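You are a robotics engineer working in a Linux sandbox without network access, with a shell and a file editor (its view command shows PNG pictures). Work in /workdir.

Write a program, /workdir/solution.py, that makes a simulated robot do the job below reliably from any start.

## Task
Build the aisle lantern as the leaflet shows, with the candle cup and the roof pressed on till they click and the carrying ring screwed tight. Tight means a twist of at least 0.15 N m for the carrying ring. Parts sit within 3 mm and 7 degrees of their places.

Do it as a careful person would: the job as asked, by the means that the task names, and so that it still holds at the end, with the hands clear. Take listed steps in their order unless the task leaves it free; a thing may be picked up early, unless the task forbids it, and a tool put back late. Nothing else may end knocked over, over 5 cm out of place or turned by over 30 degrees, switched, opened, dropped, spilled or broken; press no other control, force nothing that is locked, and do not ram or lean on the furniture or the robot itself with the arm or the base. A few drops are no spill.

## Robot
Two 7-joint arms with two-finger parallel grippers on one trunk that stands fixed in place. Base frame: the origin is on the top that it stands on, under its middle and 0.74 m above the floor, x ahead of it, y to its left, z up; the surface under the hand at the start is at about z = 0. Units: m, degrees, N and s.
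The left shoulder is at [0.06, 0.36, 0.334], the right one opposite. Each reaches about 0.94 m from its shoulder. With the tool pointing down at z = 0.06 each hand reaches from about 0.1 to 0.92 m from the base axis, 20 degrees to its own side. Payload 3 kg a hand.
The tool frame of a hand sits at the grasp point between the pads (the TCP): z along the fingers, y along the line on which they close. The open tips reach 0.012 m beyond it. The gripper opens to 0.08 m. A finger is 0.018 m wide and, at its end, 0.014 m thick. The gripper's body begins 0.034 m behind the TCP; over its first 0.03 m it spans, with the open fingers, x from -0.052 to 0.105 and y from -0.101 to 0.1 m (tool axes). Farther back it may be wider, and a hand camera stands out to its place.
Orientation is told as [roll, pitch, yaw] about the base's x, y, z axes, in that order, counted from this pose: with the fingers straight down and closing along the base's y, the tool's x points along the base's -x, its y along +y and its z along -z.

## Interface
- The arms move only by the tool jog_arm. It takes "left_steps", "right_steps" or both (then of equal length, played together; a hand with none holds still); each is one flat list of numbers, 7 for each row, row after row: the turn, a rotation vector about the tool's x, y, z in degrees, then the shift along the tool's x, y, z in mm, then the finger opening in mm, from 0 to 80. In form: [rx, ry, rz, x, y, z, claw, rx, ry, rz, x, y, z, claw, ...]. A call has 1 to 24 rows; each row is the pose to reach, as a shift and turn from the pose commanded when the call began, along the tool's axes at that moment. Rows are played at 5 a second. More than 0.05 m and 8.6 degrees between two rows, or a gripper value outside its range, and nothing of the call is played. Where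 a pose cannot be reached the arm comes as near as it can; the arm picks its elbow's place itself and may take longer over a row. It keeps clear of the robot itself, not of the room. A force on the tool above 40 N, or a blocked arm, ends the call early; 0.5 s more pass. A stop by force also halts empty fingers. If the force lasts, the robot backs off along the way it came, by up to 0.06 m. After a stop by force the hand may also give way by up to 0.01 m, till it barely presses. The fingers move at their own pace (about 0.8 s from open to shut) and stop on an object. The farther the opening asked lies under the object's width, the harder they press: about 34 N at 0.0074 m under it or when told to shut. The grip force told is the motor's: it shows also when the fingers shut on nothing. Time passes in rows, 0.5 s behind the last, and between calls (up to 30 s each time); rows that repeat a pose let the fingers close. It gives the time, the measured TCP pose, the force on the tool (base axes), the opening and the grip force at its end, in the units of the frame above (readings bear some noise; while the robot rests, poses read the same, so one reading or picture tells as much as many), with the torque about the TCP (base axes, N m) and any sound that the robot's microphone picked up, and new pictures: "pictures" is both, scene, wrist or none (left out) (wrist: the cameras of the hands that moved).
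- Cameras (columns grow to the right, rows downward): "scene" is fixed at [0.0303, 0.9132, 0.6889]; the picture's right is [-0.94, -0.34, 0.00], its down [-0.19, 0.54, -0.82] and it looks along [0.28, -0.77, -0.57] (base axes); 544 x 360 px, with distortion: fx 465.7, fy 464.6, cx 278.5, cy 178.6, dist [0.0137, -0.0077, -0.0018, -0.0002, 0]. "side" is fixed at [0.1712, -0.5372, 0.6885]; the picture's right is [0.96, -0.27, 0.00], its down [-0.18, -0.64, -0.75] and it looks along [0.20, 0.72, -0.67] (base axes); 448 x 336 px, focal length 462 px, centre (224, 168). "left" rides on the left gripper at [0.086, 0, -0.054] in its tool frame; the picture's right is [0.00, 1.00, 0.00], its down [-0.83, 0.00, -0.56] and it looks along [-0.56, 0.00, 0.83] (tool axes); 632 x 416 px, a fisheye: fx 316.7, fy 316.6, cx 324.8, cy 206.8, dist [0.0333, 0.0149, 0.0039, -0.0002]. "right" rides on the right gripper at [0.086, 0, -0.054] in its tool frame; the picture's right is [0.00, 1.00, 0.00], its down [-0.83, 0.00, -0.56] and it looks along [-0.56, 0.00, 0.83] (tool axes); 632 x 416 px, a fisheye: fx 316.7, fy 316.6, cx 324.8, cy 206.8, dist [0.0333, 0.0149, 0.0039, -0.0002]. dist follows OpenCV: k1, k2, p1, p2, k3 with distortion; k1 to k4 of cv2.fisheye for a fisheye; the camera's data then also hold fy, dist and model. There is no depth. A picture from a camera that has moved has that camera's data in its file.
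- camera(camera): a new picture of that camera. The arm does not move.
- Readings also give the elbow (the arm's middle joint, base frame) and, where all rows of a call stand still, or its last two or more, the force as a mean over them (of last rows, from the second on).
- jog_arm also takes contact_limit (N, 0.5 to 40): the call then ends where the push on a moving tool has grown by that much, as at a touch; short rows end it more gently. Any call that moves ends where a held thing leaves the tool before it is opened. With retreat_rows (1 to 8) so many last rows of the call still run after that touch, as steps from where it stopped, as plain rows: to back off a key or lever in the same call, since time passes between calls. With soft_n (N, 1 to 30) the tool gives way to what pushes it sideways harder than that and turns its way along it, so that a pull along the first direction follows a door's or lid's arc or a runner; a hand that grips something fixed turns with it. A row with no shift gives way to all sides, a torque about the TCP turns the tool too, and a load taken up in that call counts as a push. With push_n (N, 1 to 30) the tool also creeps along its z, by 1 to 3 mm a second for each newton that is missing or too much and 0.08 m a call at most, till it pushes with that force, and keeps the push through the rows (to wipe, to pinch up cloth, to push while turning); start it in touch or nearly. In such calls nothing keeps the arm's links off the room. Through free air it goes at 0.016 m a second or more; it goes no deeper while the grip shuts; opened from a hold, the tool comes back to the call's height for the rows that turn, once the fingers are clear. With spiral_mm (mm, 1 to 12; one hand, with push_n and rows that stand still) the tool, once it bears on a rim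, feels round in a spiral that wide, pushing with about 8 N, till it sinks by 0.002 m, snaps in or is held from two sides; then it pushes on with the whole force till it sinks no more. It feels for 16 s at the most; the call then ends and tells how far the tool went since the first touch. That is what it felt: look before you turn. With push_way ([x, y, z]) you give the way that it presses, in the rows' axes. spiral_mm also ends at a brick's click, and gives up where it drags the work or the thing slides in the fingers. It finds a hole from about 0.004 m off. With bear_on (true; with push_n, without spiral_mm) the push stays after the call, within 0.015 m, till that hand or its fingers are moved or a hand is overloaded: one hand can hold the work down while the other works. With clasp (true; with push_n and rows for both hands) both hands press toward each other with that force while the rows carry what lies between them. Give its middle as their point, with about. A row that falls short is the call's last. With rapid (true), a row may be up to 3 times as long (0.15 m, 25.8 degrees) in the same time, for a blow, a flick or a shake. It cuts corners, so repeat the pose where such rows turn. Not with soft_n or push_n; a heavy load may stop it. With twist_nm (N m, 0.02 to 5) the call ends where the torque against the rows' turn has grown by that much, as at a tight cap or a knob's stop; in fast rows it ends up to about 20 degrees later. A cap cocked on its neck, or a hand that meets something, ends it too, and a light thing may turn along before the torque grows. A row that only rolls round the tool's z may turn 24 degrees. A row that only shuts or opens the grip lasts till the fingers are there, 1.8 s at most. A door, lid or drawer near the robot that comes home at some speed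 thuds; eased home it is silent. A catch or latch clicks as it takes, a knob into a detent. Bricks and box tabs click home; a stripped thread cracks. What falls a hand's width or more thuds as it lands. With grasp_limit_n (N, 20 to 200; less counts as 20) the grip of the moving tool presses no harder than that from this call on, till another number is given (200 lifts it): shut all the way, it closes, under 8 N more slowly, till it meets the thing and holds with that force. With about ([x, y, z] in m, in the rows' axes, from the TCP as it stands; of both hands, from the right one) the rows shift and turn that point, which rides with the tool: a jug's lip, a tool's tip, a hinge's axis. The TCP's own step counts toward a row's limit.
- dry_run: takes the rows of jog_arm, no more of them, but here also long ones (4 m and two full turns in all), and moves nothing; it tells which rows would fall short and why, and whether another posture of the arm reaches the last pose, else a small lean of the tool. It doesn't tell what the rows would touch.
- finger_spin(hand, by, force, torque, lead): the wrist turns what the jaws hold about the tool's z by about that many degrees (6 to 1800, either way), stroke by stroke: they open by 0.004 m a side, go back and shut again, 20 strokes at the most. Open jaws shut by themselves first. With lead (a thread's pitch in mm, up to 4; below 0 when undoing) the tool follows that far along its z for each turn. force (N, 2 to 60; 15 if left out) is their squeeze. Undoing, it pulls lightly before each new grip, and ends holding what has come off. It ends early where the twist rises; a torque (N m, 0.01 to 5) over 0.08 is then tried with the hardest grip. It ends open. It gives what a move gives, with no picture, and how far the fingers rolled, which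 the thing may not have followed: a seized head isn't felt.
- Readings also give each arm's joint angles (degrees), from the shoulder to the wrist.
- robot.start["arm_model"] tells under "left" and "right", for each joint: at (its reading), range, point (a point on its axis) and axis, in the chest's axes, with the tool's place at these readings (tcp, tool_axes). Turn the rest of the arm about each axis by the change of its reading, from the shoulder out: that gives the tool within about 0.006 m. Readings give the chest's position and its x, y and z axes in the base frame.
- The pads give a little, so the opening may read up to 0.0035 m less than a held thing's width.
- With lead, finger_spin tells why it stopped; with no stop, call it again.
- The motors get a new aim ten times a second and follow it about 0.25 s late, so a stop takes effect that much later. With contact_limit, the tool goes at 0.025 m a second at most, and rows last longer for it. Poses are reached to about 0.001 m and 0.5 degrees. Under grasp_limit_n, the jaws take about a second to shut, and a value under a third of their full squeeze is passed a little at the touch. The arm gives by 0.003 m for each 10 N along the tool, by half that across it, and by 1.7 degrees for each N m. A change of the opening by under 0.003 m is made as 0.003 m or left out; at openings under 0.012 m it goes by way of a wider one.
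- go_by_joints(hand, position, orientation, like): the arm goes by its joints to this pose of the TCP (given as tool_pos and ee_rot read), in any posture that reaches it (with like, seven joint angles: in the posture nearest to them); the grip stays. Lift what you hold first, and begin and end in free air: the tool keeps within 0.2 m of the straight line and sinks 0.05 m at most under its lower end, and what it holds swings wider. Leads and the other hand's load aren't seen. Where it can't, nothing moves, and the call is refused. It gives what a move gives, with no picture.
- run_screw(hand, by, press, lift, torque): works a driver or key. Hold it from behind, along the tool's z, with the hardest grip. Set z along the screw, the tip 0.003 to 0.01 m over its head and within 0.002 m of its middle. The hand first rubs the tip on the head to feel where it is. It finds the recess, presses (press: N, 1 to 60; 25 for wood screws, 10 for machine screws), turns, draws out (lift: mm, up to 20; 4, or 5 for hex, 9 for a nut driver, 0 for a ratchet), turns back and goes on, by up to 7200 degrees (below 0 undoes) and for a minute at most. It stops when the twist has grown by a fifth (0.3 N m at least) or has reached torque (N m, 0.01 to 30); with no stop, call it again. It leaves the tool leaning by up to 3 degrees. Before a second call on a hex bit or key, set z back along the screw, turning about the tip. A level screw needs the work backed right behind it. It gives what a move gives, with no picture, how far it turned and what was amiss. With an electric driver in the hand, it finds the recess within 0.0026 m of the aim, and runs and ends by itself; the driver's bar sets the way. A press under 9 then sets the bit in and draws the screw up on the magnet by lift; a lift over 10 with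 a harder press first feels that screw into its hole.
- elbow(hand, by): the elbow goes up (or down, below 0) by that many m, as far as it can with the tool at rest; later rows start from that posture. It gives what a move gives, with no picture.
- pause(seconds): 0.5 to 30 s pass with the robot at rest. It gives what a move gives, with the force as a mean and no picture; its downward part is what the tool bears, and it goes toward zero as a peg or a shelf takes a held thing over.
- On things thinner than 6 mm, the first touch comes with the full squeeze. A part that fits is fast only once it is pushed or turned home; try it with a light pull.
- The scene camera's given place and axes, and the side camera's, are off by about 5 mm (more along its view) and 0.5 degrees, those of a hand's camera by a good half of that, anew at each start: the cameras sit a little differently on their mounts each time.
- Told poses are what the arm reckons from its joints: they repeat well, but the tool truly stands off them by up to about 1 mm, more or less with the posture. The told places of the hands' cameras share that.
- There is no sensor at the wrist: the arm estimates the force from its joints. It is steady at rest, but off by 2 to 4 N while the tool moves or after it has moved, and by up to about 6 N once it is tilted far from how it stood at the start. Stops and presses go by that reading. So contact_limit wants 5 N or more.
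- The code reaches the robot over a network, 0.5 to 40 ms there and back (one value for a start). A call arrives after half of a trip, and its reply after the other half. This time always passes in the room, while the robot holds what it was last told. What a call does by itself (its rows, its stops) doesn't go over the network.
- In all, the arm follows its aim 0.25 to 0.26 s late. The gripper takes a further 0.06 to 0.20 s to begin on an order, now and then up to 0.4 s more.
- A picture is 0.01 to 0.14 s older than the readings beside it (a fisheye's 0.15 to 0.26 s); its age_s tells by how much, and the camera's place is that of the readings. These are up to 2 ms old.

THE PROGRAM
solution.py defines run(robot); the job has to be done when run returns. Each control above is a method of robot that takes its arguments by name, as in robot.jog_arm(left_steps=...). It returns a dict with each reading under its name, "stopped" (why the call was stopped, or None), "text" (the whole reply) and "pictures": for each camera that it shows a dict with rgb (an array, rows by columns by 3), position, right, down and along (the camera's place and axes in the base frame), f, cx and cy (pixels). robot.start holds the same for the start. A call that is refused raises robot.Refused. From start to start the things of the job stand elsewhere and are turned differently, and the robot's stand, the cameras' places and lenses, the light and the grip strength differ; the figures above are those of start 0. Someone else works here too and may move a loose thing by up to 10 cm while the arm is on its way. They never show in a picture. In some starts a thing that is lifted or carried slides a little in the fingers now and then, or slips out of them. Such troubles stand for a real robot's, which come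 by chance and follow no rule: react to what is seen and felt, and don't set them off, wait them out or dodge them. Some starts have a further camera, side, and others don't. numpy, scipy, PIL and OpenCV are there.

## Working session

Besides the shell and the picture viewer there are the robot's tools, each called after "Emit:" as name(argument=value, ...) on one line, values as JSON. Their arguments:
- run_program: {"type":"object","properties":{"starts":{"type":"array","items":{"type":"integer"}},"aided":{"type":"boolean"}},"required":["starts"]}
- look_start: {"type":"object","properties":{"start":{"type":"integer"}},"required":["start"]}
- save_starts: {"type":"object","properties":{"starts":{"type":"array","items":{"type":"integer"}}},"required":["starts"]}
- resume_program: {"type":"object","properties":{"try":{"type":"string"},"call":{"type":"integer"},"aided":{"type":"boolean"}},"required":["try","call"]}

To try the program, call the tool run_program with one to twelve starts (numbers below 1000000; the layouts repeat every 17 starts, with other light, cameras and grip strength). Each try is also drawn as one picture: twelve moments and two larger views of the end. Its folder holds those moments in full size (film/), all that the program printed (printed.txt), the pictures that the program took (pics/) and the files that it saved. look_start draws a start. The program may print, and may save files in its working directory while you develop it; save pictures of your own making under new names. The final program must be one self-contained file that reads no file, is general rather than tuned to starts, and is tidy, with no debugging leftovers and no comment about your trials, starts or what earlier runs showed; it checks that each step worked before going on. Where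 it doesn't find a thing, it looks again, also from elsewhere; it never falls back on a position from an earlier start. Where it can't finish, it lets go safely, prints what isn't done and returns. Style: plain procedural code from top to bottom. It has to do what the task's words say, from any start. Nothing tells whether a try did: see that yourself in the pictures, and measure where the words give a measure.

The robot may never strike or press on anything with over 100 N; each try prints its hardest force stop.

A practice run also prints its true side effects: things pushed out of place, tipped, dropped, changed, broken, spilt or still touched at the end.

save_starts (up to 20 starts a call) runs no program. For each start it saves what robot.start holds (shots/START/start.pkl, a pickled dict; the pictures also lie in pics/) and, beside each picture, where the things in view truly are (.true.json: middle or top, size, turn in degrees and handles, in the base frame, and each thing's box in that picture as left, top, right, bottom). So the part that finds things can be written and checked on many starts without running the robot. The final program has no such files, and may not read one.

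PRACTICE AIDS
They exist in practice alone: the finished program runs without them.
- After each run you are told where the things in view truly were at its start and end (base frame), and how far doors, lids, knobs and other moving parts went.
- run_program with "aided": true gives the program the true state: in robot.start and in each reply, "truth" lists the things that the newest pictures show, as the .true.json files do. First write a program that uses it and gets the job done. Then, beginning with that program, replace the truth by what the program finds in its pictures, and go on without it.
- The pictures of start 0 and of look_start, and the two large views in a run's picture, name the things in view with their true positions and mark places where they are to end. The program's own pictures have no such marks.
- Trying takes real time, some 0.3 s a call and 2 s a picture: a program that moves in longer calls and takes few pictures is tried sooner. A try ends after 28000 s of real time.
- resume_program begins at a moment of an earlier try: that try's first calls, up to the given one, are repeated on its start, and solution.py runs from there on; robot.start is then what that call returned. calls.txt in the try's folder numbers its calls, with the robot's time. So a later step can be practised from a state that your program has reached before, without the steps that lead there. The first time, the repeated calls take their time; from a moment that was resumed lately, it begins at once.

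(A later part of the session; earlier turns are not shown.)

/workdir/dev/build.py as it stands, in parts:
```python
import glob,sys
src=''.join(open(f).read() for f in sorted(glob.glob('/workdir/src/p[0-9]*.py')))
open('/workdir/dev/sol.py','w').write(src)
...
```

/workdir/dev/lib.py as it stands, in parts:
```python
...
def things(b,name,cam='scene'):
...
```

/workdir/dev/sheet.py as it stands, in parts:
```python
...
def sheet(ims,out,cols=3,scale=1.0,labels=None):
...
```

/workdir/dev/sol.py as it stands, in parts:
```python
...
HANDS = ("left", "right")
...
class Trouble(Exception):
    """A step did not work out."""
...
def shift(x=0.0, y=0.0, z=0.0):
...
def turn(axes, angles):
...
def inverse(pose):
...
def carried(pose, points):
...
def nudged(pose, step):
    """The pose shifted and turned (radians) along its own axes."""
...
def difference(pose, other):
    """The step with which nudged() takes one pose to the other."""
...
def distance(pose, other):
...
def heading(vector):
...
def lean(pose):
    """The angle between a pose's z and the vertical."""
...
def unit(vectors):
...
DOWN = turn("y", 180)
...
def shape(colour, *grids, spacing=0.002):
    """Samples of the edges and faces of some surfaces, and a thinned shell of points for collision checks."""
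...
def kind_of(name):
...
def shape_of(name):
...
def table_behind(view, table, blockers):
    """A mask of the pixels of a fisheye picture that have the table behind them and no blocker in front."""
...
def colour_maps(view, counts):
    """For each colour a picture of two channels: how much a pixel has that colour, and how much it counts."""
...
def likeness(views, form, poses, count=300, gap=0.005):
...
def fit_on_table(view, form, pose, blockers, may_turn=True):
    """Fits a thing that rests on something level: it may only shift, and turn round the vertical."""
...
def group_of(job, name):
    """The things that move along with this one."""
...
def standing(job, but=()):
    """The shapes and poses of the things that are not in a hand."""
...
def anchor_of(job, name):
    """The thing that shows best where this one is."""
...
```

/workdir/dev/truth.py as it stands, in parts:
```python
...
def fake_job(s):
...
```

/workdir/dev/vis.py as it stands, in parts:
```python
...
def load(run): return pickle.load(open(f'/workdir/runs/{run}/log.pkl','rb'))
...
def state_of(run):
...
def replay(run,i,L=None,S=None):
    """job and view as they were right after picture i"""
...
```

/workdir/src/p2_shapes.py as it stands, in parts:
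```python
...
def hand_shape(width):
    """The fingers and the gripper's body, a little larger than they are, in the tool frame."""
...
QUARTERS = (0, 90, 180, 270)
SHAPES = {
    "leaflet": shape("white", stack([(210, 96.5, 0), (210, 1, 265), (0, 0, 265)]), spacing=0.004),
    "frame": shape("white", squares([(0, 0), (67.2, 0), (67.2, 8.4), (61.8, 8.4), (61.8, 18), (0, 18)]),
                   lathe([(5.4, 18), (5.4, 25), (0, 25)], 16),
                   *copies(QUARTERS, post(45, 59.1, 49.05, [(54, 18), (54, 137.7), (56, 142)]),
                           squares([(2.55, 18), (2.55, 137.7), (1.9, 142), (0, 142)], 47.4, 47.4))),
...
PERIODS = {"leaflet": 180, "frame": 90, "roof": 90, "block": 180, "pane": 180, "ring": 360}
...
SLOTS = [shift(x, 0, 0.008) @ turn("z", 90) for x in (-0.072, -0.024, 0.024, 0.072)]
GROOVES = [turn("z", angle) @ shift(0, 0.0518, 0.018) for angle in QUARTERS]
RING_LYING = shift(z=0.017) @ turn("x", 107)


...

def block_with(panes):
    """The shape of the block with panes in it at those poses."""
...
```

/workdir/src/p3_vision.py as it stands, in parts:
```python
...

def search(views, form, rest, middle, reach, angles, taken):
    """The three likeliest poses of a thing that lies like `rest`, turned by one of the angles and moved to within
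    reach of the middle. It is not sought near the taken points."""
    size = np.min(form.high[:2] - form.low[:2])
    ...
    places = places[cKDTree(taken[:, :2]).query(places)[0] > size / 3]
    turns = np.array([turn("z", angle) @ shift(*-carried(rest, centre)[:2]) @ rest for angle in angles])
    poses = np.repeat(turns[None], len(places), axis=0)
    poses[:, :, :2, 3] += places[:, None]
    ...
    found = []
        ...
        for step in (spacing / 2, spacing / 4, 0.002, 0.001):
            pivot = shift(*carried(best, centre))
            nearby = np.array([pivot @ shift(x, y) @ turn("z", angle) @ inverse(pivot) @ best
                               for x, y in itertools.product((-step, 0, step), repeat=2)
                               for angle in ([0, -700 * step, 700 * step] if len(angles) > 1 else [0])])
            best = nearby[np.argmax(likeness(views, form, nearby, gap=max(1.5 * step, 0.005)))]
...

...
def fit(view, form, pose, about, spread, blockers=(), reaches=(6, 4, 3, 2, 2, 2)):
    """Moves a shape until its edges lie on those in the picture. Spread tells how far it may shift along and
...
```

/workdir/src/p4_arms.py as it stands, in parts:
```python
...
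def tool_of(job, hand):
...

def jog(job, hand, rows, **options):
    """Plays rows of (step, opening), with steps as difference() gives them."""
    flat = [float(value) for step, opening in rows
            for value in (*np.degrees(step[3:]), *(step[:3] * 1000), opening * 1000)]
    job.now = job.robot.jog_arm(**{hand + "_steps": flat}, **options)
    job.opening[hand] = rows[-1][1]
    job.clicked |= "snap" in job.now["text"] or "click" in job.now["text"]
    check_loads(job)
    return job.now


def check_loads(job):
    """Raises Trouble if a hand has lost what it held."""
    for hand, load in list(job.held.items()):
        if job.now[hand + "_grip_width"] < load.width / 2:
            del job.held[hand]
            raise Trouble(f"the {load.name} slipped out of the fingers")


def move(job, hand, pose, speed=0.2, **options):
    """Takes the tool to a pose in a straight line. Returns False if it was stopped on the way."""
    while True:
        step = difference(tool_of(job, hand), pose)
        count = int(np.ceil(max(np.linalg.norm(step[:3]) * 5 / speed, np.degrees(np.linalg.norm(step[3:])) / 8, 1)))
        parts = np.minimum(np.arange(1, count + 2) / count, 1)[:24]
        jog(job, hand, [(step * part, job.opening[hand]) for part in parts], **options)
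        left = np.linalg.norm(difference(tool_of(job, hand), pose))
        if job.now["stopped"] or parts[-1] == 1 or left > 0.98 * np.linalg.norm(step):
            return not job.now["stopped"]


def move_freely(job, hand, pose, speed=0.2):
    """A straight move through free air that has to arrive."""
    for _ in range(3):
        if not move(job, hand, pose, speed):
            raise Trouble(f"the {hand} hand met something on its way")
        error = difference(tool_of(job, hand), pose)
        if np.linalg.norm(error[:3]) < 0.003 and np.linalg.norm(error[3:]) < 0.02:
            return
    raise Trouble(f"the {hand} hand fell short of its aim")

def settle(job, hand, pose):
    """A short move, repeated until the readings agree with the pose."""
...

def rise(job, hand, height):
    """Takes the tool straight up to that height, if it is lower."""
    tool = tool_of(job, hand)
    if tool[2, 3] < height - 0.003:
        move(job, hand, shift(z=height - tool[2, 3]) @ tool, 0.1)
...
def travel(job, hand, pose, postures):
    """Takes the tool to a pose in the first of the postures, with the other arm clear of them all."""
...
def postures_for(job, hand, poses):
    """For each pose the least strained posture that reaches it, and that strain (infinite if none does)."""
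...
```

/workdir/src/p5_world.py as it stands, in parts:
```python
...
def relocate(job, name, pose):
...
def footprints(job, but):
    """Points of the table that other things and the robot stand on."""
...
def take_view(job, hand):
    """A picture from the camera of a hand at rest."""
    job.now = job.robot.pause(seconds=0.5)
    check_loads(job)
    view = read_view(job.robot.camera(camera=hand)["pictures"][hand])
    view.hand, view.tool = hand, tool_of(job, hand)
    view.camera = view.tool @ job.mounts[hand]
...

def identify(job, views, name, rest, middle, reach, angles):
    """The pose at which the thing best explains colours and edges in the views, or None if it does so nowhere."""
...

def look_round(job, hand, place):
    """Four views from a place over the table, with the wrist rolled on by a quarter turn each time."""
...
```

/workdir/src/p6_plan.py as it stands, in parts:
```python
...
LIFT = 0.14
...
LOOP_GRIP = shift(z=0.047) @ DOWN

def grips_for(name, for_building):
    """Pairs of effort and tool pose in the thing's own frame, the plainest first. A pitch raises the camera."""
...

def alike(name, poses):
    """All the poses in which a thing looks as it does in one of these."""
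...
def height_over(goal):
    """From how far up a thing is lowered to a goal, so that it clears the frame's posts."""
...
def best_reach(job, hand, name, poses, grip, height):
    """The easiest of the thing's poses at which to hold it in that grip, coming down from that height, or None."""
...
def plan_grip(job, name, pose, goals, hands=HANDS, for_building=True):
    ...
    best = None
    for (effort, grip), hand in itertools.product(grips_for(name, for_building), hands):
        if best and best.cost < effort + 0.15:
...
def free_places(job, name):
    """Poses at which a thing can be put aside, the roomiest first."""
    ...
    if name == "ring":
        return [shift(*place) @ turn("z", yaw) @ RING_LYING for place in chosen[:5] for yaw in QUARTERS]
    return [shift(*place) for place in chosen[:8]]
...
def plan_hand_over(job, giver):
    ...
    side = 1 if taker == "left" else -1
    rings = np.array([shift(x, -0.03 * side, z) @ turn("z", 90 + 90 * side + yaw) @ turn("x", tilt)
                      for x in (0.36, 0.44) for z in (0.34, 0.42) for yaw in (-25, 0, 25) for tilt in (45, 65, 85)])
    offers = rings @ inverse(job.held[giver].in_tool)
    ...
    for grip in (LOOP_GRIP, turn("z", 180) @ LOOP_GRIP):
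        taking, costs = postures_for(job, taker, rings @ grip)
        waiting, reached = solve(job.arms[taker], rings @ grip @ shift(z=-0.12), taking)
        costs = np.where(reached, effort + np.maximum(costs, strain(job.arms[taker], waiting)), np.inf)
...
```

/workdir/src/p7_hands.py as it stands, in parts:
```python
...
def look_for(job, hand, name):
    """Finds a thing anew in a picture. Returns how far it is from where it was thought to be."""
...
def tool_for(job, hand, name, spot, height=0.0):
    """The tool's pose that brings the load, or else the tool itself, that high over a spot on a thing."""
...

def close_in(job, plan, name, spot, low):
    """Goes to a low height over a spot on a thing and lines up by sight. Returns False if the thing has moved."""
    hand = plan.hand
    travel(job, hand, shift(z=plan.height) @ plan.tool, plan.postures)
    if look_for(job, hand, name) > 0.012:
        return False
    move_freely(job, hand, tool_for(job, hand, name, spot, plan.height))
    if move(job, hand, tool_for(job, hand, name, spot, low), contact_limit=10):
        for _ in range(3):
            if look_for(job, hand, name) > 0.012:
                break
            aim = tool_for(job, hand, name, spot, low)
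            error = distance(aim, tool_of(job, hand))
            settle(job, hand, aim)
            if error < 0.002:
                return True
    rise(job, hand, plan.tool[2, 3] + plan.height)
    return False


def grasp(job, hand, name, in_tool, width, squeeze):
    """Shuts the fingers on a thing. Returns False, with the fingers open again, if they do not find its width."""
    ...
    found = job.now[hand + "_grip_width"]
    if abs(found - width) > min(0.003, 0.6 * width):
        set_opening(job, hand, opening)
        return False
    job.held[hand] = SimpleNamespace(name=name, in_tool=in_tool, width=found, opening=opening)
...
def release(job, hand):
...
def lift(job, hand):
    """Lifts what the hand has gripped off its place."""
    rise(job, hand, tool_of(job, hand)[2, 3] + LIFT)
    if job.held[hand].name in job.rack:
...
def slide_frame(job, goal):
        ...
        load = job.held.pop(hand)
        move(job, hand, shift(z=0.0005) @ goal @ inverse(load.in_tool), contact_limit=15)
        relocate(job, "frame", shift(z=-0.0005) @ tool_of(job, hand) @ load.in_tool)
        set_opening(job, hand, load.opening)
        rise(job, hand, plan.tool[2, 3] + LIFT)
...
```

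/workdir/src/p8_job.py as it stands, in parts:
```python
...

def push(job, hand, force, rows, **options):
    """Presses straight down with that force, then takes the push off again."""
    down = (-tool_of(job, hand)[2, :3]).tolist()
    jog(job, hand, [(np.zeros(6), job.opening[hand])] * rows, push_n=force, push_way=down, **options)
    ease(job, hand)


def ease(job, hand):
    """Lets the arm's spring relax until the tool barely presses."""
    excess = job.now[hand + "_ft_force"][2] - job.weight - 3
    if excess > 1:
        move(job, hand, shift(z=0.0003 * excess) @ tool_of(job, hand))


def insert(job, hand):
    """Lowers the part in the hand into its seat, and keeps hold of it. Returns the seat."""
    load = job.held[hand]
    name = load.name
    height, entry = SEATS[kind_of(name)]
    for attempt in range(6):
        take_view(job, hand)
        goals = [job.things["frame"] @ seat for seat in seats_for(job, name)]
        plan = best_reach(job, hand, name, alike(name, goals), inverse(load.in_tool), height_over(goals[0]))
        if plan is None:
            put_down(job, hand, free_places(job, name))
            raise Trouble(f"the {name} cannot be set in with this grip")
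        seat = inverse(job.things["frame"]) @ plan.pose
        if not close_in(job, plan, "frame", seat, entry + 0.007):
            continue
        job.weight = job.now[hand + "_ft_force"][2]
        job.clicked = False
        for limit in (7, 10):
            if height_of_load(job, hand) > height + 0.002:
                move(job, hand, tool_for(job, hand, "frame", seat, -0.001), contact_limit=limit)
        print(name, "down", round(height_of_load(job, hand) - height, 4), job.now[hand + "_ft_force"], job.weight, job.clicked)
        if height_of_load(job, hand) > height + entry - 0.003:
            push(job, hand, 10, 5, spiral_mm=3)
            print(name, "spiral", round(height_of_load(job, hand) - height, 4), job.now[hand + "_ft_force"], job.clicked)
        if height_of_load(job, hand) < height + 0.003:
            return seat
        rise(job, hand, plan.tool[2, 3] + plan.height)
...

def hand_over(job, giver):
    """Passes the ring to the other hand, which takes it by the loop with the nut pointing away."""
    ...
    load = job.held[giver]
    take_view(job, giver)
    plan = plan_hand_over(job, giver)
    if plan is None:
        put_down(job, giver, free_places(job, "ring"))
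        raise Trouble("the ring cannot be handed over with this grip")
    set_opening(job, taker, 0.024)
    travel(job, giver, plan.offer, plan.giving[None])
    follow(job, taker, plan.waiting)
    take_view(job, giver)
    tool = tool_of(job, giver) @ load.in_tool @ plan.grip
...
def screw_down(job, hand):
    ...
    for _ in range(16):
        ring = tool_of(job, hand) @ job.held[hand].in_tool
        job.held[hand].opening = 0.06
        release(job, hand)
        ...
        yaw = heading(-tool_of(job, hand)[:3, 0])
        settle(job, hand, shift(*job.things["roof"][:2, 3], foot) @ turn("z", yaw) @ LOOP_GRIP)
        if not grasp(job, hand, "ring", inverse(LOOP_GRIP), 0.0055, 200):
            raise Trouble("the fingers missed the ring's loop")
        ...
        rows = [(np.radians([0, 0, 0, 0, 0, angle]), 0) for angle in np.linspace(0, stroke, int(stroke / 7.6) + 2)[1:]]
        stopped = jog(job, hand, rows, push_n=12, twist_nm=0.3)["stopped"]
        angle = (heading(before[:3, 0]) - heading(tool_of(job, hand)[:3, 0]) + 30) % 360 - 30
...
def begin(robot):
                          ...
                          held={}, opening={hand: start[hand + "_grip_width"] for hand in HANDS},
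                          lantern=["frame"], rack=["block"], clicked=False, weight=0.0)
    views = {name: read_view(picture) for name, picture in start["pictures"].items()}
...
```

```bash
cd /workdir/dev; python3 - <<'E'
from vis import *
seqs=[]
for run in ('022_start13','022_start1','022_start8','022_start7'):
    S,C=state_of(run); cmd={}; cur={}
    for t,nm,k,r in C:
        T=lambda h: shift(*r[h+'_tool_pos'])@turn('xyz',r[h+'_ee_rot'])@DOWN
        if nm=='go_by_joints':
            h=k['hand']; cmd[h]=shift(*k['position'])@turn('xyz',k['orientation'])@DOWN; cur[h]=[]; seqs.append(cur[h])
        elif nm=='jog_arm':
            h='left' if 'left_steps' in k else 'right'
            if r['stopped'] or 'push_n' in k or cmd.get(h) is None: cmd[h]=None; continue
            row=np.array(k[h+'_steps'][-7:]); cmd[h]=nudged(cmd[h],np.r_[row[3:6]/1000,np.radians(row[:3])])
        else: continue
        e=difference(cmd[h],T(h)); cur[h].append(np.r_[e[:3]*1000,np.degrees(e[3:])])
first=np.array([s[0] for s in seqs]); print('after go_by_joints',first.mean(0),first.std(0))
long=[np.array(s) for s in seqs if len(s)>=6]
allv=np.vstack([s[1:] for s in long]); print('all',len(long),allv.mean(0),allv.std(0))
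print('within',np.vstack([s[1:]-s[1:].mean(0) for s in long]).std(0))
print('lag1',[round(np.corrcoef(np.concatenate([s[1:-1,j] for s in long]),np.concatenate([s[2:,j] for s in long]))[0,1],2) for j in range(6)])
print('with first',[round(np.corrcoef([s[0,j] for s in long],[s[1:,j].mean() for s in long])[0,1],2) for j in range(6)])
print(np.round(long[5],2))
E
```

```text
after go_by_joints [-0.0009  0.0205  0.0593 -0.0047  0.0019 -0.002 ] [0.2985 0.2866 0.2891 0.1226 0.1321 0.1401]
all 57 [ 0.002   0.0083 -0.0001  0.0156 -0.0002 -0.0046] [0.3002 0.2752 0.3281 0.1492 0.1452 0.1512]
within [0.2687 0.2519 0.3024 0.1341 0.1264 0.1366]
lag1 [np.float64(0.2), np.float64(0.21), np.float64(0.2), np.float64(0.29), np.float64(0.27), np.float64(0.25)]
with first [np.float64(0.0), np.float64(0.33), np.float64(-0.03), np.float64(0.07), np.float64(0.14), np.float64(0.06)]
[[ 0.33  0.48 -0.2  -0.3  -0.    0.2 ]
 [-0.1   0.3  -0.1   0.   -0.    0.1 ]
 [-0.02  0.23 -0.5  -0.   -0.1  -0.1 ]
 [ 0.06  0.52  0.3  -0.   -0.2  -0.3 ]
 [ 0.24 -0.2  -0.1  -0.   -0.3  -0.  ]
 [-0.08  0.39 -0.1   0.   -0.   -0.1 ]
 [-0.19 -0.02 -0.1   0.    0.3  -0.2 ]
 [ 0.09  0.07  0.2   0.1  -0.1  -0.2 ]
 [-0.01  0.07  0.4   0.1  -0.1   0.3 ]
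 [-0.07 -0.18 -0.1   0.1  -0.1   0.3 ]]
```

```bash
cd /workdir/dev; export OMP_NUM_THREADS=1; python3 - <<'E'
from vis import *
res=[]
for run in ('022_start1','022_start8'):
    S,C=state_of(run); L=load(run); cmd={}; i=-1; prev=None
    for t,nm,k,r in C:
        if nm=='go_by_joints': cmd[k['hand']]=shift(*k['position'])@turn('xyz',k['orientation'])@DOWN
        elif nm=='jog_arm':
            h='left' if 'left_steps' in k else 'right'
            if r['stopped'] or 'push_n' in k or cmd.get(h) is None: cmd[h]=None; continue
            row=np.array(k[h+'_steps'][-7:]); cmd[h]=nudged(cmd[h],np.r_[row[3:6]/1000,np.radians(row[:3])])
        elif nm=='camera':
            i+=1; h=k['camera']
            if t.startswith('ins pane') and cmd.get(h) is not None and L[i][2][h+'_tool_pos'][0]>0 and i+1 in S and L[i-1][0]==t:
                job,v,T=replay(run,i,L,S); out=[]
                for tool in (v.tool,cmd[h]):
                    v.camera=tool@job.mounts[h]
                    p,m=fit_on_table(v,SHAPES['frame'],job.things['frame'],v.blockers+standing(job,['frame'])); out.append(p[:2,3]*1000)
                if prev and prev[0]==t: res.append(np.ravel(np.array(out)-prev[1]))
                prev=(t,np.array(out))
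res=np.array(res); print(np.round(res,2)); print(np.sqrt((res**2).mean(0)))
E
```

```text
[[-0.29 -0.01  0.29 -0.29]
 [-0.48 -0.34  0.15  0.7 ]
 [-0.07 -0.52  0.25 -0.48]
 [ 0.22 -0.01 -0.3   1.1 ]
 [ 0.04  0.14 -0.04 -0.07]
 [-0.23 -0.05  0.13  0.04]
 [-0.26 -0.12 -0.1  -0.86]
 [-0.14  0.27 -1.14  0.3 ]]
[0.2512 0.2499 0.4448 0.5972]
```

```bash
cd /workdir/dev; export OMP_NUM_THREADS=1; cat > scores.py <<'E'
from vis import *
import sys,collections
res=collections.defaultdict(list)
for run in sys.argv[1:]:
    S,C=state_of(run); L=load(run)
    for i,e in enumerate(L):
        t=e[0]
        if i<8 or not t or t.startswith(('find','hand','put')) or i not in S: continue
        job,v,T=replay(run,i,L,S); h=e[1]
        name=anchor_of(job,t[5:] if t.startswith('take') else 'frame')
        if name not in T or distance(T[name],v.tool)>0.33: continue
        if h in job.held: v.blockers.append((shape_of(job.held[h].name),v.tool@job.held[h].in_tool))
        v.maps=colour_maps(v,table_behind(v,job.table,v.blockers))
        P=job.things[name]
        if distance(P,T[name])>0.004: continue
        form=shape_of(name); g=[m for m in group_of(job,name) if shape_of(m).colour==form.colour]
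        whole=shape(form.colour,*(carried(inverse(P)@job.things[m],gr) for m in g for gr in shape_of(m).grids))
        bl=v.blockers+standing(job,[name])
        p,m=fit_on_table(v,form,P,bl,kind_of(name) in PERIODS); lk=likeness([v],whole,p[None])[0]
        bad=[]
        for a in (0,90,180,270,45):
            for d in (0.012,0.03):
                q,mm=fit_on_table(v,form,P@turn('z',a)@shift(d)@turn('z',-a) if name!='ring' else shift(d*np.cos(a),d*np.sin(a))@P,bl,kind_of(name) in PERIODS)
                if distance(q,p)>0.004: bad.append(mm)
        res[name+'/'+(kind_of(job.held[h].name) if h in job.held else '')].append((m,lk,max(bad,default=0)))
for k,r in res.items():
    r=np.array(r); print(f'{k:14s} n{len(r):3d} match',np.round(np.percentile(r[:,0],(0,20,50,100)),2),'like',np.round(np.percentile(r[:,1],(0,20,50,100)),2),'bad',np.round(np.percentile(r[:,2],(50,100)),2))
E
(python3 scores.py 022_start8 022_start7 > /tmp/a.txt & python3 scores.py 022_start1 022_start13 > /tmp/b.txt; wait); cat /tmp/a.txt; echo; cat /tmp/b.txt
```

```text
cup/           n  4 match [0.59 0.61 0.67 0.72] like [0.67 0.68 0.74 0.84] bad [0.22 0.29]
frame/cup      n  7 match [0.48 0.5  0.51 0.66] like [0.5  0.6  0.66 0.89] bad [0.25 0.36]
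candle/        n 18 match [0.4  0.41 0.66 0.79] like [0.03 0.04 0.31 0.6 ] bad [0.16 0.21]
frame/candle   n  4 match [0.   0.29 0.51 0.6 ] like [0.   0.41 0.7  0.81] bad [0.23 0.34]
block/         n  8 match [0.71 0.71 0.75 0.82] like [0.7  0.73 0.77 0.87] bad [0.6  0.68]
frame/pane     n 14 match [0.58 0.65 0.69 0.81] like [0.44 0.48 0.66 0.78] bad [0.38 0.53]
roof/          n  2 match [0.58 0.59 0.59 0.59] like [0.82 0.84 0.86 0.9 ] bad [0.28 0.28]
frame/roof     n  3 match [0.67 0.68 0.69 0.74] like [0.59 0.63 0.68 0.71] bad [0.5  0.51]
hood/          n  2 match [0.72 0.73 0.75 0.77] like [0.68 0.72 0.78 0.89] bad [0.14 0.16]
roof/hood      n  8 match [0.49 0.54 0.64 0.66] like [0.   0.86 0.88 0.9 ] bad [0.34 0.65]
ring/          n 12 match [0.28 0.31 0.36 0.7 ] like [0.51 0.62 0.77 0.9 ] bad [0.2  0.26]

cup/           n  4 match [0.49 0.53 0.62 0.71] like [0.65 0.7  0.77 0.83] bad [0.19 0.28]
frame/cup      n  7 match [0.33 0.37 0.47 0.64] like [0.66 0.67 0.73 0.9 ] bad [0.26 0.31]
candle/        n  7 match [0.49 0.6  0.71 0.77] like [0.19 0.2  0.25 0.47] bad [0.2  0.23]
frame/candle   n  7 match [0.44 0.45 0.48 0.69] like [0.6  0.62 0.68 0.84] bad [0.24 0.58]
block/         n 16 match [0.58 0.65 0.67 0.74] like [0.51 0.58 0.66 0.78] bad [0.54 0.6 ]
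frame/pane     n 41 match [0.39 0.42 0.51 0.7 ] like [0.46 0.61 0.67 0.85] bad [0.32 0.43]
roof/          n  2 match [0.5  0.51 0.52 0.54] like [0.81 0.82 0.85 0.9 ] bad [0.25 0.27]
frame/roof     n  3 match [0.58 0.58 0.58 0.67] like [0.66 0.69 0.73 0.74] bad [0.45 0.47]
hood/          n  2 match [0.76 0.77 0.78 0.79] like [0.68 0.72 0.78 0.89] bad [0.14 0.14]
roof/hood      n  3 match [0.52 0.54 0.56 0.56] like [0.   0.36 0.89 0.9 ] bad [0.33 0.38]
ring/          n  4 match [0.33 0.4  0.48 0.81] like [0.57 0.59 0.72 0.85] bad [0.22 0.28]
frame/         n  8 match [0.57 0.6  0.61 0.63] like [0.73 0.81 0.85 0.92] bad [0.35 0.42]
```

```bash
cd /workdir/dev; python3 - <<'E'
from vis import *
ims=[];lab=[]
for run,idx in (('022_start8',(69,71,77,81,82,83)),('022_start1',(63,66,68,74))):
    L=load(run); S,C=state_of(run)
    for i in idx:
        t=[t for t in L[i][2]['truth'] if 'ring' in t['name']]
        if t: t=t[0]; print(run,i,{k:v for k,v in t.items() if k not in('name',)})
        im=L[i][2]['pictures'][L[i][1]]['rgb'][150:400,220:420,::-1]; ims.append(np.ascontiguousarray(im)); lab.append(i)
sheet(ims,'../view/s.png',10,0.8,lab)
S,C=state_of('022_start8')
for t,n,k,r in C[-8:]:
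    print(n,{a:b for a,b in k.items() if 'steps' not in a},r.get('left_tool_pos'),r.get('left_grip_width'),r.get('left_ft_force'),(r.get('stopped') or '')[:50])
E
```

```text
022_start8 69 {'centre': [0.236, 0.163, 0.01], 'size': [0.038, 0.028, 0.055], 'yaw': -176.0, 'tilt': 107, 'foot_top_z': [-0.012, 0.032]}
022_start8 71 {'centre': [0.237, 0.163, 0.011], 'size': [0.038, 0.028, 0.055], 'yaw': -175.0, 'tilt': 101, 'foot_top_z': [-0.014, 0.036]}
022_start8 77 {'centre': [0.24, 0.162, 0.011], 'size': [0.038, 0.028, 0.055], 'yaw': -171.0, 'tilt': 101, 'foot_top_z': [-0.014, 0.036]}
022_start8 81 {'centre': [0.265, 0.184, 0.011], 'size': [0.038, 0.028, 0.055], 'yaw': -142.0, 'tilt': 101, 'foot_top_z': [-0.014, 0.036]}
022_start8 82 {'centre': [0.264, 0.184, 0.15], 'size': [0.038, 0.028, 0.055], 'yaw': -142.0, 'tilt': 101, 'foot_top_z': [0.125, 0.175]}
022_start8 83 {'centre': [0.355, -0.019, 0.441], 'size': [0.038, 0.028, 0.055], 'yaw': -136.0, 'tilt': 31, 'foot_top_z': [0.407, 0.475]}
022_start1 63 {'centre': [0.49, -0.063, 0.01], 'size': [0.038, 0.028, 0.055], 'yaw': 41.0, 'tilt': 107, 'foot_top_z': [-0.012, 0.032]}
022_start1 66 {'centre': [0.521, -0.063, 0.011], 'size': [0.038, 0.028, 0.055], 'yaw': 3.0, 'tilt': 101, 'foot_top_z': [-0.014, 0.036]}
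022_start1 68 {'centre': [0.527, -0.058, 0.017], 'size': [0.038, 0.028, 0.055], 'yaw': -124.0, 'tilt': 84, 'foot_top_z': [-0.005, 0.039]}
022_start1 74 {'centre': [0.527, -0.058, 0.017], 'size': [0.038, 0.028, 0.055], 'yaw': -124.0, 'tilt': 84, 'foot_top_z': [-0.005, 0.039]}
go_by_joints {'hand': 'right', 'position': [0.36070164483984846, -0.03174566932069167, 0.4211090829155233], 'orientation': [0.0023402427353693277, -69.46421209007056, 115.00815726549473], 'like': [19.726728641778507, -21.312171228747687, 3.3995639905778248, 141.75463040278734, 72.22227079099663, 82.07534932293031, -119.63412783361525]} [0.206, 0.2138, 0.8274] 0.0242 [0.3, 2.2, 0.2] 
go_by_joints {'hand': 'left', 'position': [0.2815345370955997, 0.09960994351494235, 0.7310809192583704], 'orientation': [-20.845861229307815, -8.763262745698933, -0.3197224980216815], 'like': [45.37198556414087, -35.405921693733816, -0.7646669036073195, 97.68782743882107, 8.534249213294384, 96.86679376525257, 45.30631244035894]} [0.2816, 0.1001, 0.7311] 0.0242 [0.8, -1.9, -0.4] 
go_by_joints {'hand': 'left', 'position': [0.31009434813207004, 0.07702301580331661, 0.5380868324581536], 'orientation': [-45.00000000000002, -2.5444437451708134e-14, 24.99999999999998], 'like': [47.84397112828175, -56.11184338746763, -2.7293338072146387, 150.77565487764213, 16.768498426588767, 43.433587530505136, 62.61262488071788]} [0.3098, 0.0773, 0.5376] 0.0242 [0.2, -2.4, 0.8] 
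pause {'seconds': 0.5} [0.3099, 0.0772, 0.5377] 0.0242 [0.2, -2.3, 0.8] 
camera {'camera': 'right'} None None None 
jog_arm {} [0.3322, 0.0276, 0.4812] 0.0242 [1.4, -3.1, 0.8] 
jog_arm {'contact_limit': 8} [0.3418, 0.0077, 0.4619] 0.0242 [-0.3, -1.0, 1.4] stopped in row 2 (left hand): the force on the too
jog_arm {} [0.3074, 0.081, 0.5359] 0.0242 [-0.4, -1.8, 0.9] 
```

View /workdir/view/s.png

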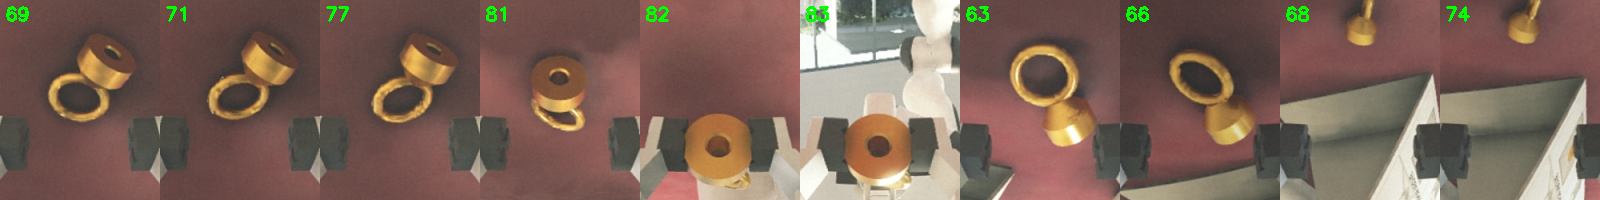

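```bash
cd /workdir; python3 - <<'E'
def edit(p,*pairs):
    p='/workdir/src/'+p; s=open(p).read()
    for a,b in pairs:
        assert s.count(a)==1,(p,s.count(a),a[:70])
        s=s.replace(a,b)
    open(p,'w').write(s)
def cut(p,start,end,new):
    p='/workdir/src/'+p; s=open(p).read(); i=s.index(start); j=s.index(end,i) if end else len(s)
    open(p,'w').write(s[:i]+new+s[j:])
import inspect
open('/workdir/dev/ed.py','w').write('''def edit(p,*pairs):
    p='/workdir/src/'+p; s=open(p).read()
    for a,b in pairs:
        assert s.count(a)==1,(p,s.count(a),a[:70])
        s=s.replace(a,b)
    open(p,'w').write(s)
def cut(p,start,end,new):
    p='/workdir/src/'+p; s=open(p).read(); i=s.index(start); j=s.index(end,i) if end else len(s)
    open(p,'w').write(s[:i]+new+s[j:])
''')
edit('p2_shapes.py',('RING_LYING = shift(z=0.017) @ turn("x", 107)\n',''))
cut('p2_shapes.py','def block_with(',None,'''def joined(members):
    """One shape from pairs of name and pose, in the colour of the first."""
    return shape(shape_of(members[0][0]).colour,
                 *(carried(pose, grid) for name, pose in members for grid in shape_of(name).grids))


def ring_lying(roll):
    """The pose in which the ring rests on its nut and its loop, rolled that far round its own axis."""
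    nut, loop = (grid.reshape(-1, 3) for grid in SHAPES["ring"].grids)
    poses = [turn("zx", (roll, tilt)) for tilt in np.arange(75, 115, 0.5)]
    pose = min(poses, key=lambda pose: abs(carried(pose, nut)[:, 2].min() - carried(pose, loop)[:, 2].min()))
    return shift(z=-carried(pose, nut)[:, 2].min()) @ pose


RING_RESTS = [ring_lying(roll) for roll in (0, 30, -30, 60, -60, 90)]
''')
edit('p3_vision.py',('''def search(views, form, rest, middle, reach, angles, taken):
    """The three likeliest poses of a thing that lies like `rest`, turned by one of the angles and moved to within
    reach of the middle. It is not sought near the taken points."""''','''def search(views, form, rests, middle, reach, taken):
    """The three likeliest poses of a thing that lies as in one of the rests, but moved to within reach of the
    middle. It is not sought near the taken points."""'''),
('''    turns = np.array([turn("z", angle) @ shift(*-carried(rest, centre)[:2]) @ rest for angle in angles])
''','''    turns = np.array([shift(*-carried(rest, centre)[:2]) @ rest for rest in rests])
'''),
('''            pivot = shift(*carried(best, centre))
''','''            pivot = shift(*carried(best, centre))
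'''),
('if len(angles) > 1 else [0])])','if len(rests) > 1 else [0])])'))
cut('p4_arms.py','def jog(job','def rise(job','''def jog(job, hand, rows, **options):
    """Plays rows of (step, opening), with steps as difference() gives them. Returns False if it was stopped."""
    flat = [float(value) for step, opening in rows
            for value in (*np.degrees(step[3:]), *(step[:3] * 1000), opening * 1000)]
    job.now = job.robot.jog_arm(**{hand + "_steps": flat}, **options)
    job.opening[hand] = rows[-1][1]
    job.aim[hand] = nudged(job.aim[hand], rows[-1][0])
    if job.now["stopped"] or "push_n" in options or not arrived(job, hand, job.aim[hand]):
        job.aim[hand] = tool_of(job, hand)
    job.clicked |= "snap" in job.now["text"] or "click" in job.now["text"]
    check_loads(job)
    return not job.now["stopped"]


def arrived(job, hand, pose):
    error = difference(tool_of(job, hand), pose)
    return np.linalg.norm(error[:3]) < 0.003 and np.linalg.norm(error[3:]) < 0.02


def check_loads(job):
    """Raises Trouble if a hand has lost what it held."""
    for hand, load in list(job.held.items()):
        if job.now[hand + "_grip_width"] < load.width / 2:
            del job.held[hand]
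            raise Trouble(f"the {load.name} slipped out of the fingers")


def pass_through(job, hand, poses, **options):
    """Takes the tool through some poses, a row for each. Returns False if it was stopped on the way."""
    return jog(job, hand, [(difference(job.aim[hand], pose), job.opening[hand]) for pose in poses], **options)


def move(job, hand, pose, speed=0.2, **options):
    """Takes the tool to a pose in a straight line. Returns False if it was stopped on the way."""
    first = job.aim[hand]
    step = difference(first, pose)
    count = int(max(np.linalg.norm(step[:3]) * 5 / speed, np.degrees(np.linalg.norm(step[3:])) / 7)) + 1
    poses = [nudged(first, step * part) for part in np.minimum(np.arange(1, count + 2) / count, 1)]
    for start in range(0, len(poses), 24):
        rows = poses[start:start + 24]
        if not pass_through(job, hand, rows, **options) or distance(job.aim[hand], rows[-1]) > 0.008:
            return False
    return True


def move_freely(job, hand, pose, speed=0.2):
    """A straight move through free air that has to arrive."""
    if not any(move(job, hand, pose, speed) and arrived(job, hand, pose) for _ in range(2)):
        raise Trouble(f"the {hand} hand fell short of its aim")


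''')
edit('p4_arms.py',('''    tool = tool_of(job, hand)
    if tool[2, 3] < height - 0.003:''','''    tool = job.aim[hand]
    if tool[2, 3] < height - 0.003:'''),
('''        check_loads(job)
        if job.now["stopped"]:
            raise Trouble(f"the {hand} arm was stopped''','''        job.aim[hand] = aim if arrived(job, hand, aim) else tool_of(job, hand)
        check_loads(job)
        if job.now["stopped"]:
            raise Trouble(f"the {hand} arm was stopped'''))
cut('p5_world.py','def identify(','def look_round(','''def identify(job, views, name, rests, middle, reach):
    """The pose at which the thing best explains colours and edges in the views, or None if it does so nowhere."""
    form, last = shape_of(name), job.things.get(name)
    group = group_of(job, name)
    if last is None:
        riders = [("pane", slot) for slot in SLOTS if name == "block"]
    else:
        riders = [(rider, inverse(last) @ job.things[rider]) for rider in group if rider != name]
    same_colour = [(rider, pose) for rider, pose in riders if shape_of(rider).colour == form.colour]
    whole = joined([(name, np.eye(4))] + same_colour) if same_colour else form
    guesses = [(0, guess) for guess in search(views, whole, rests, middle, reach, footprints(job, group))]
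    best, best_score = None, 0
    for bonus, guess in ([] if last is None else [(0.05, last)]) + guesses:
        view = max(views, key=lambda view: likeness([view], whole, guess[None])[0] / distance(guess, view.camera))
        blockers = view.blockers + standing(job, group) + [(shape_of(rider), guess @ pose) for rider, pose in riders]
        pose, match = fit_on_table(view, form, guess, blockers, kind_of(name) in PERIODS)
        score = match + likeness(views, whole, pose[None])[0]
        if (score > 0.75 or bonus and match > 0.36) and score + bonus > best_score:
            best, best_score = pose, score + bonus
    return best


def rests_of(name):
    """The ways in which a thing can lie on the table."""
    if name == "ring":
        return [turn("z", angle) @ rest for rest in RING_RESTS for angle in range(0, 360, 30)]
    return [turn("z", angle) for angle in range(0, PERIODS.get(name, 1), 15)]


def locate(job, views, name):
    """Looks for a thing round the place where it was last. Returns whether it was found."""
    last = job.things[name]
    middle = carried(last, (shape_of(name).low + shape_of(name).high) / 2)[:2]
    rests = rests_of(name)
    if name in ("frame", "roof", "block"):
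        rests = [turn("z", angle) @ last for angle in (0, -12, 12, -24, 24, -36, 36)]
    pose = identify(job, views, name, rests, middle, 0.12)
    if pose is not None:
        relocate(job, name, pose)
    return pose is not None


def discover(job, views, name):
    """Looks for a thing all over the table. Returns whether it was found."""
    pose = identify(job, views, name, rests_of(name), (0.38, 0.05), (0.38, 0.6))
    if pose is not None:
        job.things[name] = pose
    return pose is not None


''')
cut('p6_plan.py','def grips_for(','def alike(','''def grips_for(name, pose, goals, for_building):
    """Pairs of effort and tool pose in the thing's own frame, the plainest first. A pitch raises the camera."""
    kind = kind_of(name)
    if kind == "frame":
        # Pushed by a post at its back, the frame digs its front edge into the table.
        ahead = unit(carried(inverse(pose), goals[0][:3, 3]))
        grips = [(0.8 - ahead @ post[:3, 3] / 0.07, shift(z=0.124) @ post @ turn("z", yaw) @ DOWN)
                 for post in (turn("z", corner) @ shift(0.052, 0.052) for corner in QUARTERS) for yaw in QUARTERS
                 if ahead @ post[:3, 3] > -0.01]
    elif kind == "ring":
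        # The other hand needs the side of the loop free, so for building the camera is turned or raised from there.
        nut = shift(*carried(pose, np.array([0, 0, 0.0056]))[:2], 0.0155) @ turn("z", heading(pose[:3, 2]))
        ways = [(0, 0), (180, 30), (180, 45)] + ([] if for_building else [(180, 0), (180, 15), (0, 20), (0, 40)])
        grips = [(pitch / 30 + abs(askew) / 20, inverse(pose) @ nut @ turn("yz", (pitch, yaw + askew)) @ DOWN)
                 for yaw, pitch in ways for askew in ((0,) if for_building else (0, -20, 20))]
    else:
        height = {"cup": 0.038, "candle": 0.036, "pane": 0.114, "roof": 0.063, "hood": 0.013}[kind]
        pitches = (0,) if for_building and kind in ("cup", "candle", "roof") else (0, 15, 30, 42, 52)
        grips = [(pitch / 30 + abs(aside) * 40, shift(aside, 0, height) @ turn("y", pitch) @ DOWN)
                 for pitch in pitches for aside in ((0, 0.02, -0.02) if kind == "pane" else (0,))]
    return sorted(grips, key=lambda grip: grip[0])


''')
edit('p6_plan.py',('grips_for(name, for_building), hands)','grips_for(name, pose, goals, for_building), hands)'),
('''        return [shift(*place) @ turn("z", yaw) @ RING_LYING for place in chosen[:5] for yaw in QUARTERS]''',
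'''        rest = turn("z", -heading(job.things[name][:3, 2])) @ shift(*-job.things[name][:2, 3]) @ job.things[name]
        return [shift(*place) @ turn("z", yaw) @ rest for place in chosen[:5] for yaw in QUARTERS]'''),
('''    rings = np.array([shift(x, -0.03 * side, z) @ turn("z", 90 + 90 * side + yaw) @ turn("x", tilt)
''','''    toward_giver = -job.held[giver].in_tool[2, :3]
    rings = np.array([shift(x, -0.03 * side, z) @ turn("zxz", (90 - heading(toward_giver), tilt, 90 + 90 * side + yaw))
'''),
('''        taking, costs = postures_for(job, taker, rings @ grip)
''','''        if grip[:2, 0] @ unit(toward_giver[:2]) > 0.3:
            continue
        taking, costs = postures_for(job, taker, rings @ grip)
'''))
cut('p7_hands.py','def close_in(','def grasp(','''def close_in(job, plan, name, spot, low):
    """Goes to a low height over a spot on a thing and checks its place by sight. Returns False if it has moved."""
    hand = plan.hand
    travel(job, hand, shift(z=plan.height) @ plan.tool, plan.postures)
    moved = look_for(job, hand, name)
    if moved > 0.012:
        return False
    if moved > 0.004:
        move_freely(job, hand, tool_for(job, hand, name, spot, plan.height))
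    for _ in range(3):
        if not move(job, hand, tool_for(job, hand, name, spot, low), contact_limit=10):
            break
        if look_for(job, hand, name) > 0.012:
            break
        if distance(tool_for(job, hand, name, spot, low), job.aim[hand]) < 0.0025:
            return True
    rise(job, hand, plan.tool[2, 3] + plan.height)
    return False


''')
edit('p7_hands.py',('''        move(job, hand, shift(z=0.0005) @ goal @ inverse(load.in_tool), contact_limit=15)
        relocate(job, "frame", shift(z=-0.0005) @ tool_of(job, hand) @ load.in_tool)
''','''        rise(job, hand, plan.tool[2, 3] + 0.0035)
        move(job, hand, shift(z=0.002) @ goal @ inverse(load.in_tool), contact_limit=15)
        frame = tool_of(job, hand) @ load.in_tool
        relocate(job, "frame", shift(*frame[:2, 3]) @ turn("z", heading(frame[:3, 0])))
        move(job, hand, job.things["frame"] @ inverse(load.in_tool), contact_limit=8)
'''.replace("        rise(job, hand, plan.tool[2, 3] + 0.0035)\n","        move(job, hand, shift(z=0.002) @ job.aim[hand])\n")),
('''    rise(job, hand, tool_of(job, hand)[2, 3] + LIFT)''','''    rise(job, hand, job.aim[hand][2, 3] + LIFT)'''),
('''    if abs(found - width) > min(0.003, 0.6 * width):
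''','''    if abs(found - width) > min(0.003, 0.6 * width):
        print("grasp found", found)
'''))
cut('p8_job.py','def push(','def hand_over(','''def push(job, hand, force, rows, **options):
    """Presses straight down with that force."""
    down = (-tool_of(job, hand)[2, :3]).tolist()
    jog(job, hand, [(np.zeros(6), job.opening[hand])] * rows, push_n=force, push_way=down, **options)


def ease(job, hand):
    """Lets the arm's spring relax until the tool barely presses."""
    excess = job.now[hand + "_ft_force"][2] - 3
    if excess > 1:
        move(job, hand, shift(z=0.0003 * excess) @ job.aim[hand])
        job.aim[hand] = tool_of(job, hand)


def enter_grooves(job, hand, seat):
    """Dips one corner of the pane into its groove and draws it up to that groove's floor, so that the other
    corner clears its post. Returns False if the pane met something."""
    away = -np.sign((job.things["frame"] @ seat)[:3, 0] @ job.aim[hand][:3, 0])
    steps = ([(-1.5, -7, 3.5)] * 3 + [(-1.5, depth, 3.5) for depth in (-5, -3, -1.5, -0.5, 0.5)]
             + [(along, 0.5, 3.5) for along in (-1.5, -0.5, 0.5, 1, 1)]
             + [(1, depth, 3.5) for depth in (1.5, 2.5, 3.5, 4.5)] + [(0.7, 6, 2.5), (0.4, 8, 1.2), (0, 10, 0), (0, 12, 0)])
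    spots = [seat @ shift(away * along / 1000, 0, SEATS["pane"][1] - depth / 1000) @ turn("y", away * tilt)
             for along, depth, tilt in steps]
    return pass_through(job, hand, [tool_for(job, hand, "frame", spot) for spot in spots], contact_limit=7)


def lower(job, hand, seat):
    """Lowers the part in the hand from just over its seat. Returns whether it went down into it."""
    kind = kind_of(job.held[hand].name)
    height, entry = SEATS[kind]
    if kind == "pane":
        if not enter_grooves(job, hand, seat):
            return False
    else:
        move(job, hand, tool_for(job, hand, "frame", seat, entry + 0.005), contact_limit=7)
        if not move(job, hand, tool_for(job, hand, "frame", seat, entry - 0.004), 0.008, contact_limit=7):
            print("rim", round(height_of_load(job, hand) - height, 4))
            push(job, hand, 10, 5, spiral_mm=3)
            ease(job, hand)
    for limit in (7, 9):
        if height + 0.0025 < height_of_load(job, hand) < height + entry - 0.002:
            move(job, hand, tool_for(job, hand, "frame", seat, -0.0005), contact_limit=limit)
    print(kind, "down", round(height_of_load(job, hand) - height, 4), job.now[hand + "_ft_force"], job.clicked)
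    return height_of_load(job, hand) < height + 0.0035


def is_seated(job, hand, seat):
    """Looks whether the part in the hand sits at its seat."""
    look_for(job, hand, "frame")
    error = difference(job.things["frame"] @ seat, tool_of(job, hand) @ job.held[hand].in_tool)
    print(job.held[hand].name, "seated", np.round(error[:3] * 1000, 1), np.round(np.degrees(error[3:]), 1))
    return np.linalg.norm(error[:3]) < 0.004 and np.degrees(np.linalg.norm(error[3:5])) < 5


def insert(job, hand):
    """Sets the part in the hand into its seat, and keeps hold of it. Returns the seat."""
    load = job.held[hand]
    for _ in range(6):
        goals = [job.things["frame"] @ seat for seat in seats_for(job, load.name)]
        plan = best_reach(job, hand, load.name, alike(load.name, goals), inverse(load.in_tool), height_over(goals[0]))
        if plan is None:
            put_down(job, hand, free_places(job, load.name))
            raise Trouble(f"the {load.name} cannot be set in with this grip")
        seat = inverse(job.things["frame"]) @ plan.pose
        job.clicked = False
        if close_in(job, plan, "frame", seat, SEATS[kind_of(load.name)][1] + 0.008):
            if lower(job, hand, seat) and (job.clicked or is_seated(job, hand, seat)):
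                return seat
            rise(job, hand, plan.tool[2, 3] + plan.height)
    raise Trouble(f"the {load.name} does not go in")


def press_home(job, hand, forces):
    """Presses the part in the hand down, harder each time, until it clicks."""
    for force in forces:
        if not job.clicked:
            push(job, hand, force, 12)
            print("pressed", force, job.clicked, round(height_of_load(job, hand), 4), job.now[hand + "_ft_force"])
    if not job.clicked:
        raise Trouble(f"the {job.held[hand].name} did not click")


def install(job, name):
    """Fetches a part and sets it into the lantern."""
    hand = fetch(job, name, seats_for(job, name))
    seat = insert(job, hand)
    if name in ("cup", "roof"):
        press_home(job, hand, (22, 27, 30) if name == "cup" else (28, 30, 30))
    ease(job, hand)
    release(job, hand)
    job.things[name] = job.things["frame"] @ seat
    job.lantern.append(name)
    rise(job, hand, job.aim[hand][2, 3] + height_over(seat))


''')
edit('p8_job.py',('''    take_view(job, giver)
    tool = tool_of(job, giver) @ load.in_tool @ plan.grip
''','''    take_view(job, giver)
    view, ring = take_view(job, taker), tool_of(job, giver) @ load.in_tool
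    blockers = view.blockers + [(hand_shape(load.width), tool_of(job, giver))]
    fits = [fit(view, SHAPES["ring"], ring @ turn("z", roll), ring, (0.001, 0.001, 0.001, 0.02, 0.02, 0.2), blockers)
            for roll in (0, -20, 20, -40, 40)]
    seen, match = max(fits, key=lambda result: result[1])
    print("ring seen", np.round([f[1] for f in fits], 2), np.round(difference(ring, seen), 4))
    tool = (seen if match > 0.3 else ring) @ plan.grip
'''),
('''        settle(job, hand, shift(*job.things["roof"][:2, 3], foot) @ turn("z", yaw) @ LOOP_GRIP)
''','''        move(job, hand, shift(*job.things["roof"][:2, 3], foot) @ turn("z", yaw) @ LOOP_GRIP, contact_limit=8)
'''),
('''        stopped = jog(job, hand, rows, push_n=12, twist_nm=0.3)["stopped"]''','''        stopped = not jog(job, hand, rows, push_n=12, twist_nm=0.3)'''),
('''        ring = tool_of(job, hand) @ job.held[hand].in_tool
        job.held''','''        job.held'''),
('''lantern=["frame"], rack=["block"], clicked=False, weight=0.0)''','''lantern=["frame"], rack=["block"], clicked=False)
    job.aim = {hand: tool_of(job, hand) for hand in HANDS}'''))
E
cd dev; python3 build.py; python3 - <<'E'
from vis import *
for r in RING_RESTS: print(round(lean(r),1),np.round(carried(r,np.array([[0,0,0.0275],[0,0,0.0056]]))[:,2],4))
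job=fake_job(0); P=job.things['ring']
for e,g in grips_for('ring',P,[],True):
    T=P@g; print(e,'cam·axis',round(T[:3,0]@P[:3,2],2),'back·axis',round(-T[:3,2]@P[:3,2],2),T[:3,3]-P[:3,3])
E
```

```text
1613 lines
106.0 [0.0088 0.0148]
98.0 [0.0114 0.0145]
98.0 [0.0114 0.0145]
87.5 [0.015 0.014]
87.5 [0.015 0.014]
84.0 [0.0166 0.0143]
0.0 cam·axis -0.96 back·axis -0.29 [ 0.0044 -0.003  -0.0025]
1.0 cam·axis 0.68 back·axis -0.73 [ 0.0044 -0.003  -0.0025]
1.5 cam·axis 0.47 back·axis -0.88 [ 0.0044 -0.003  -0.0025]
```

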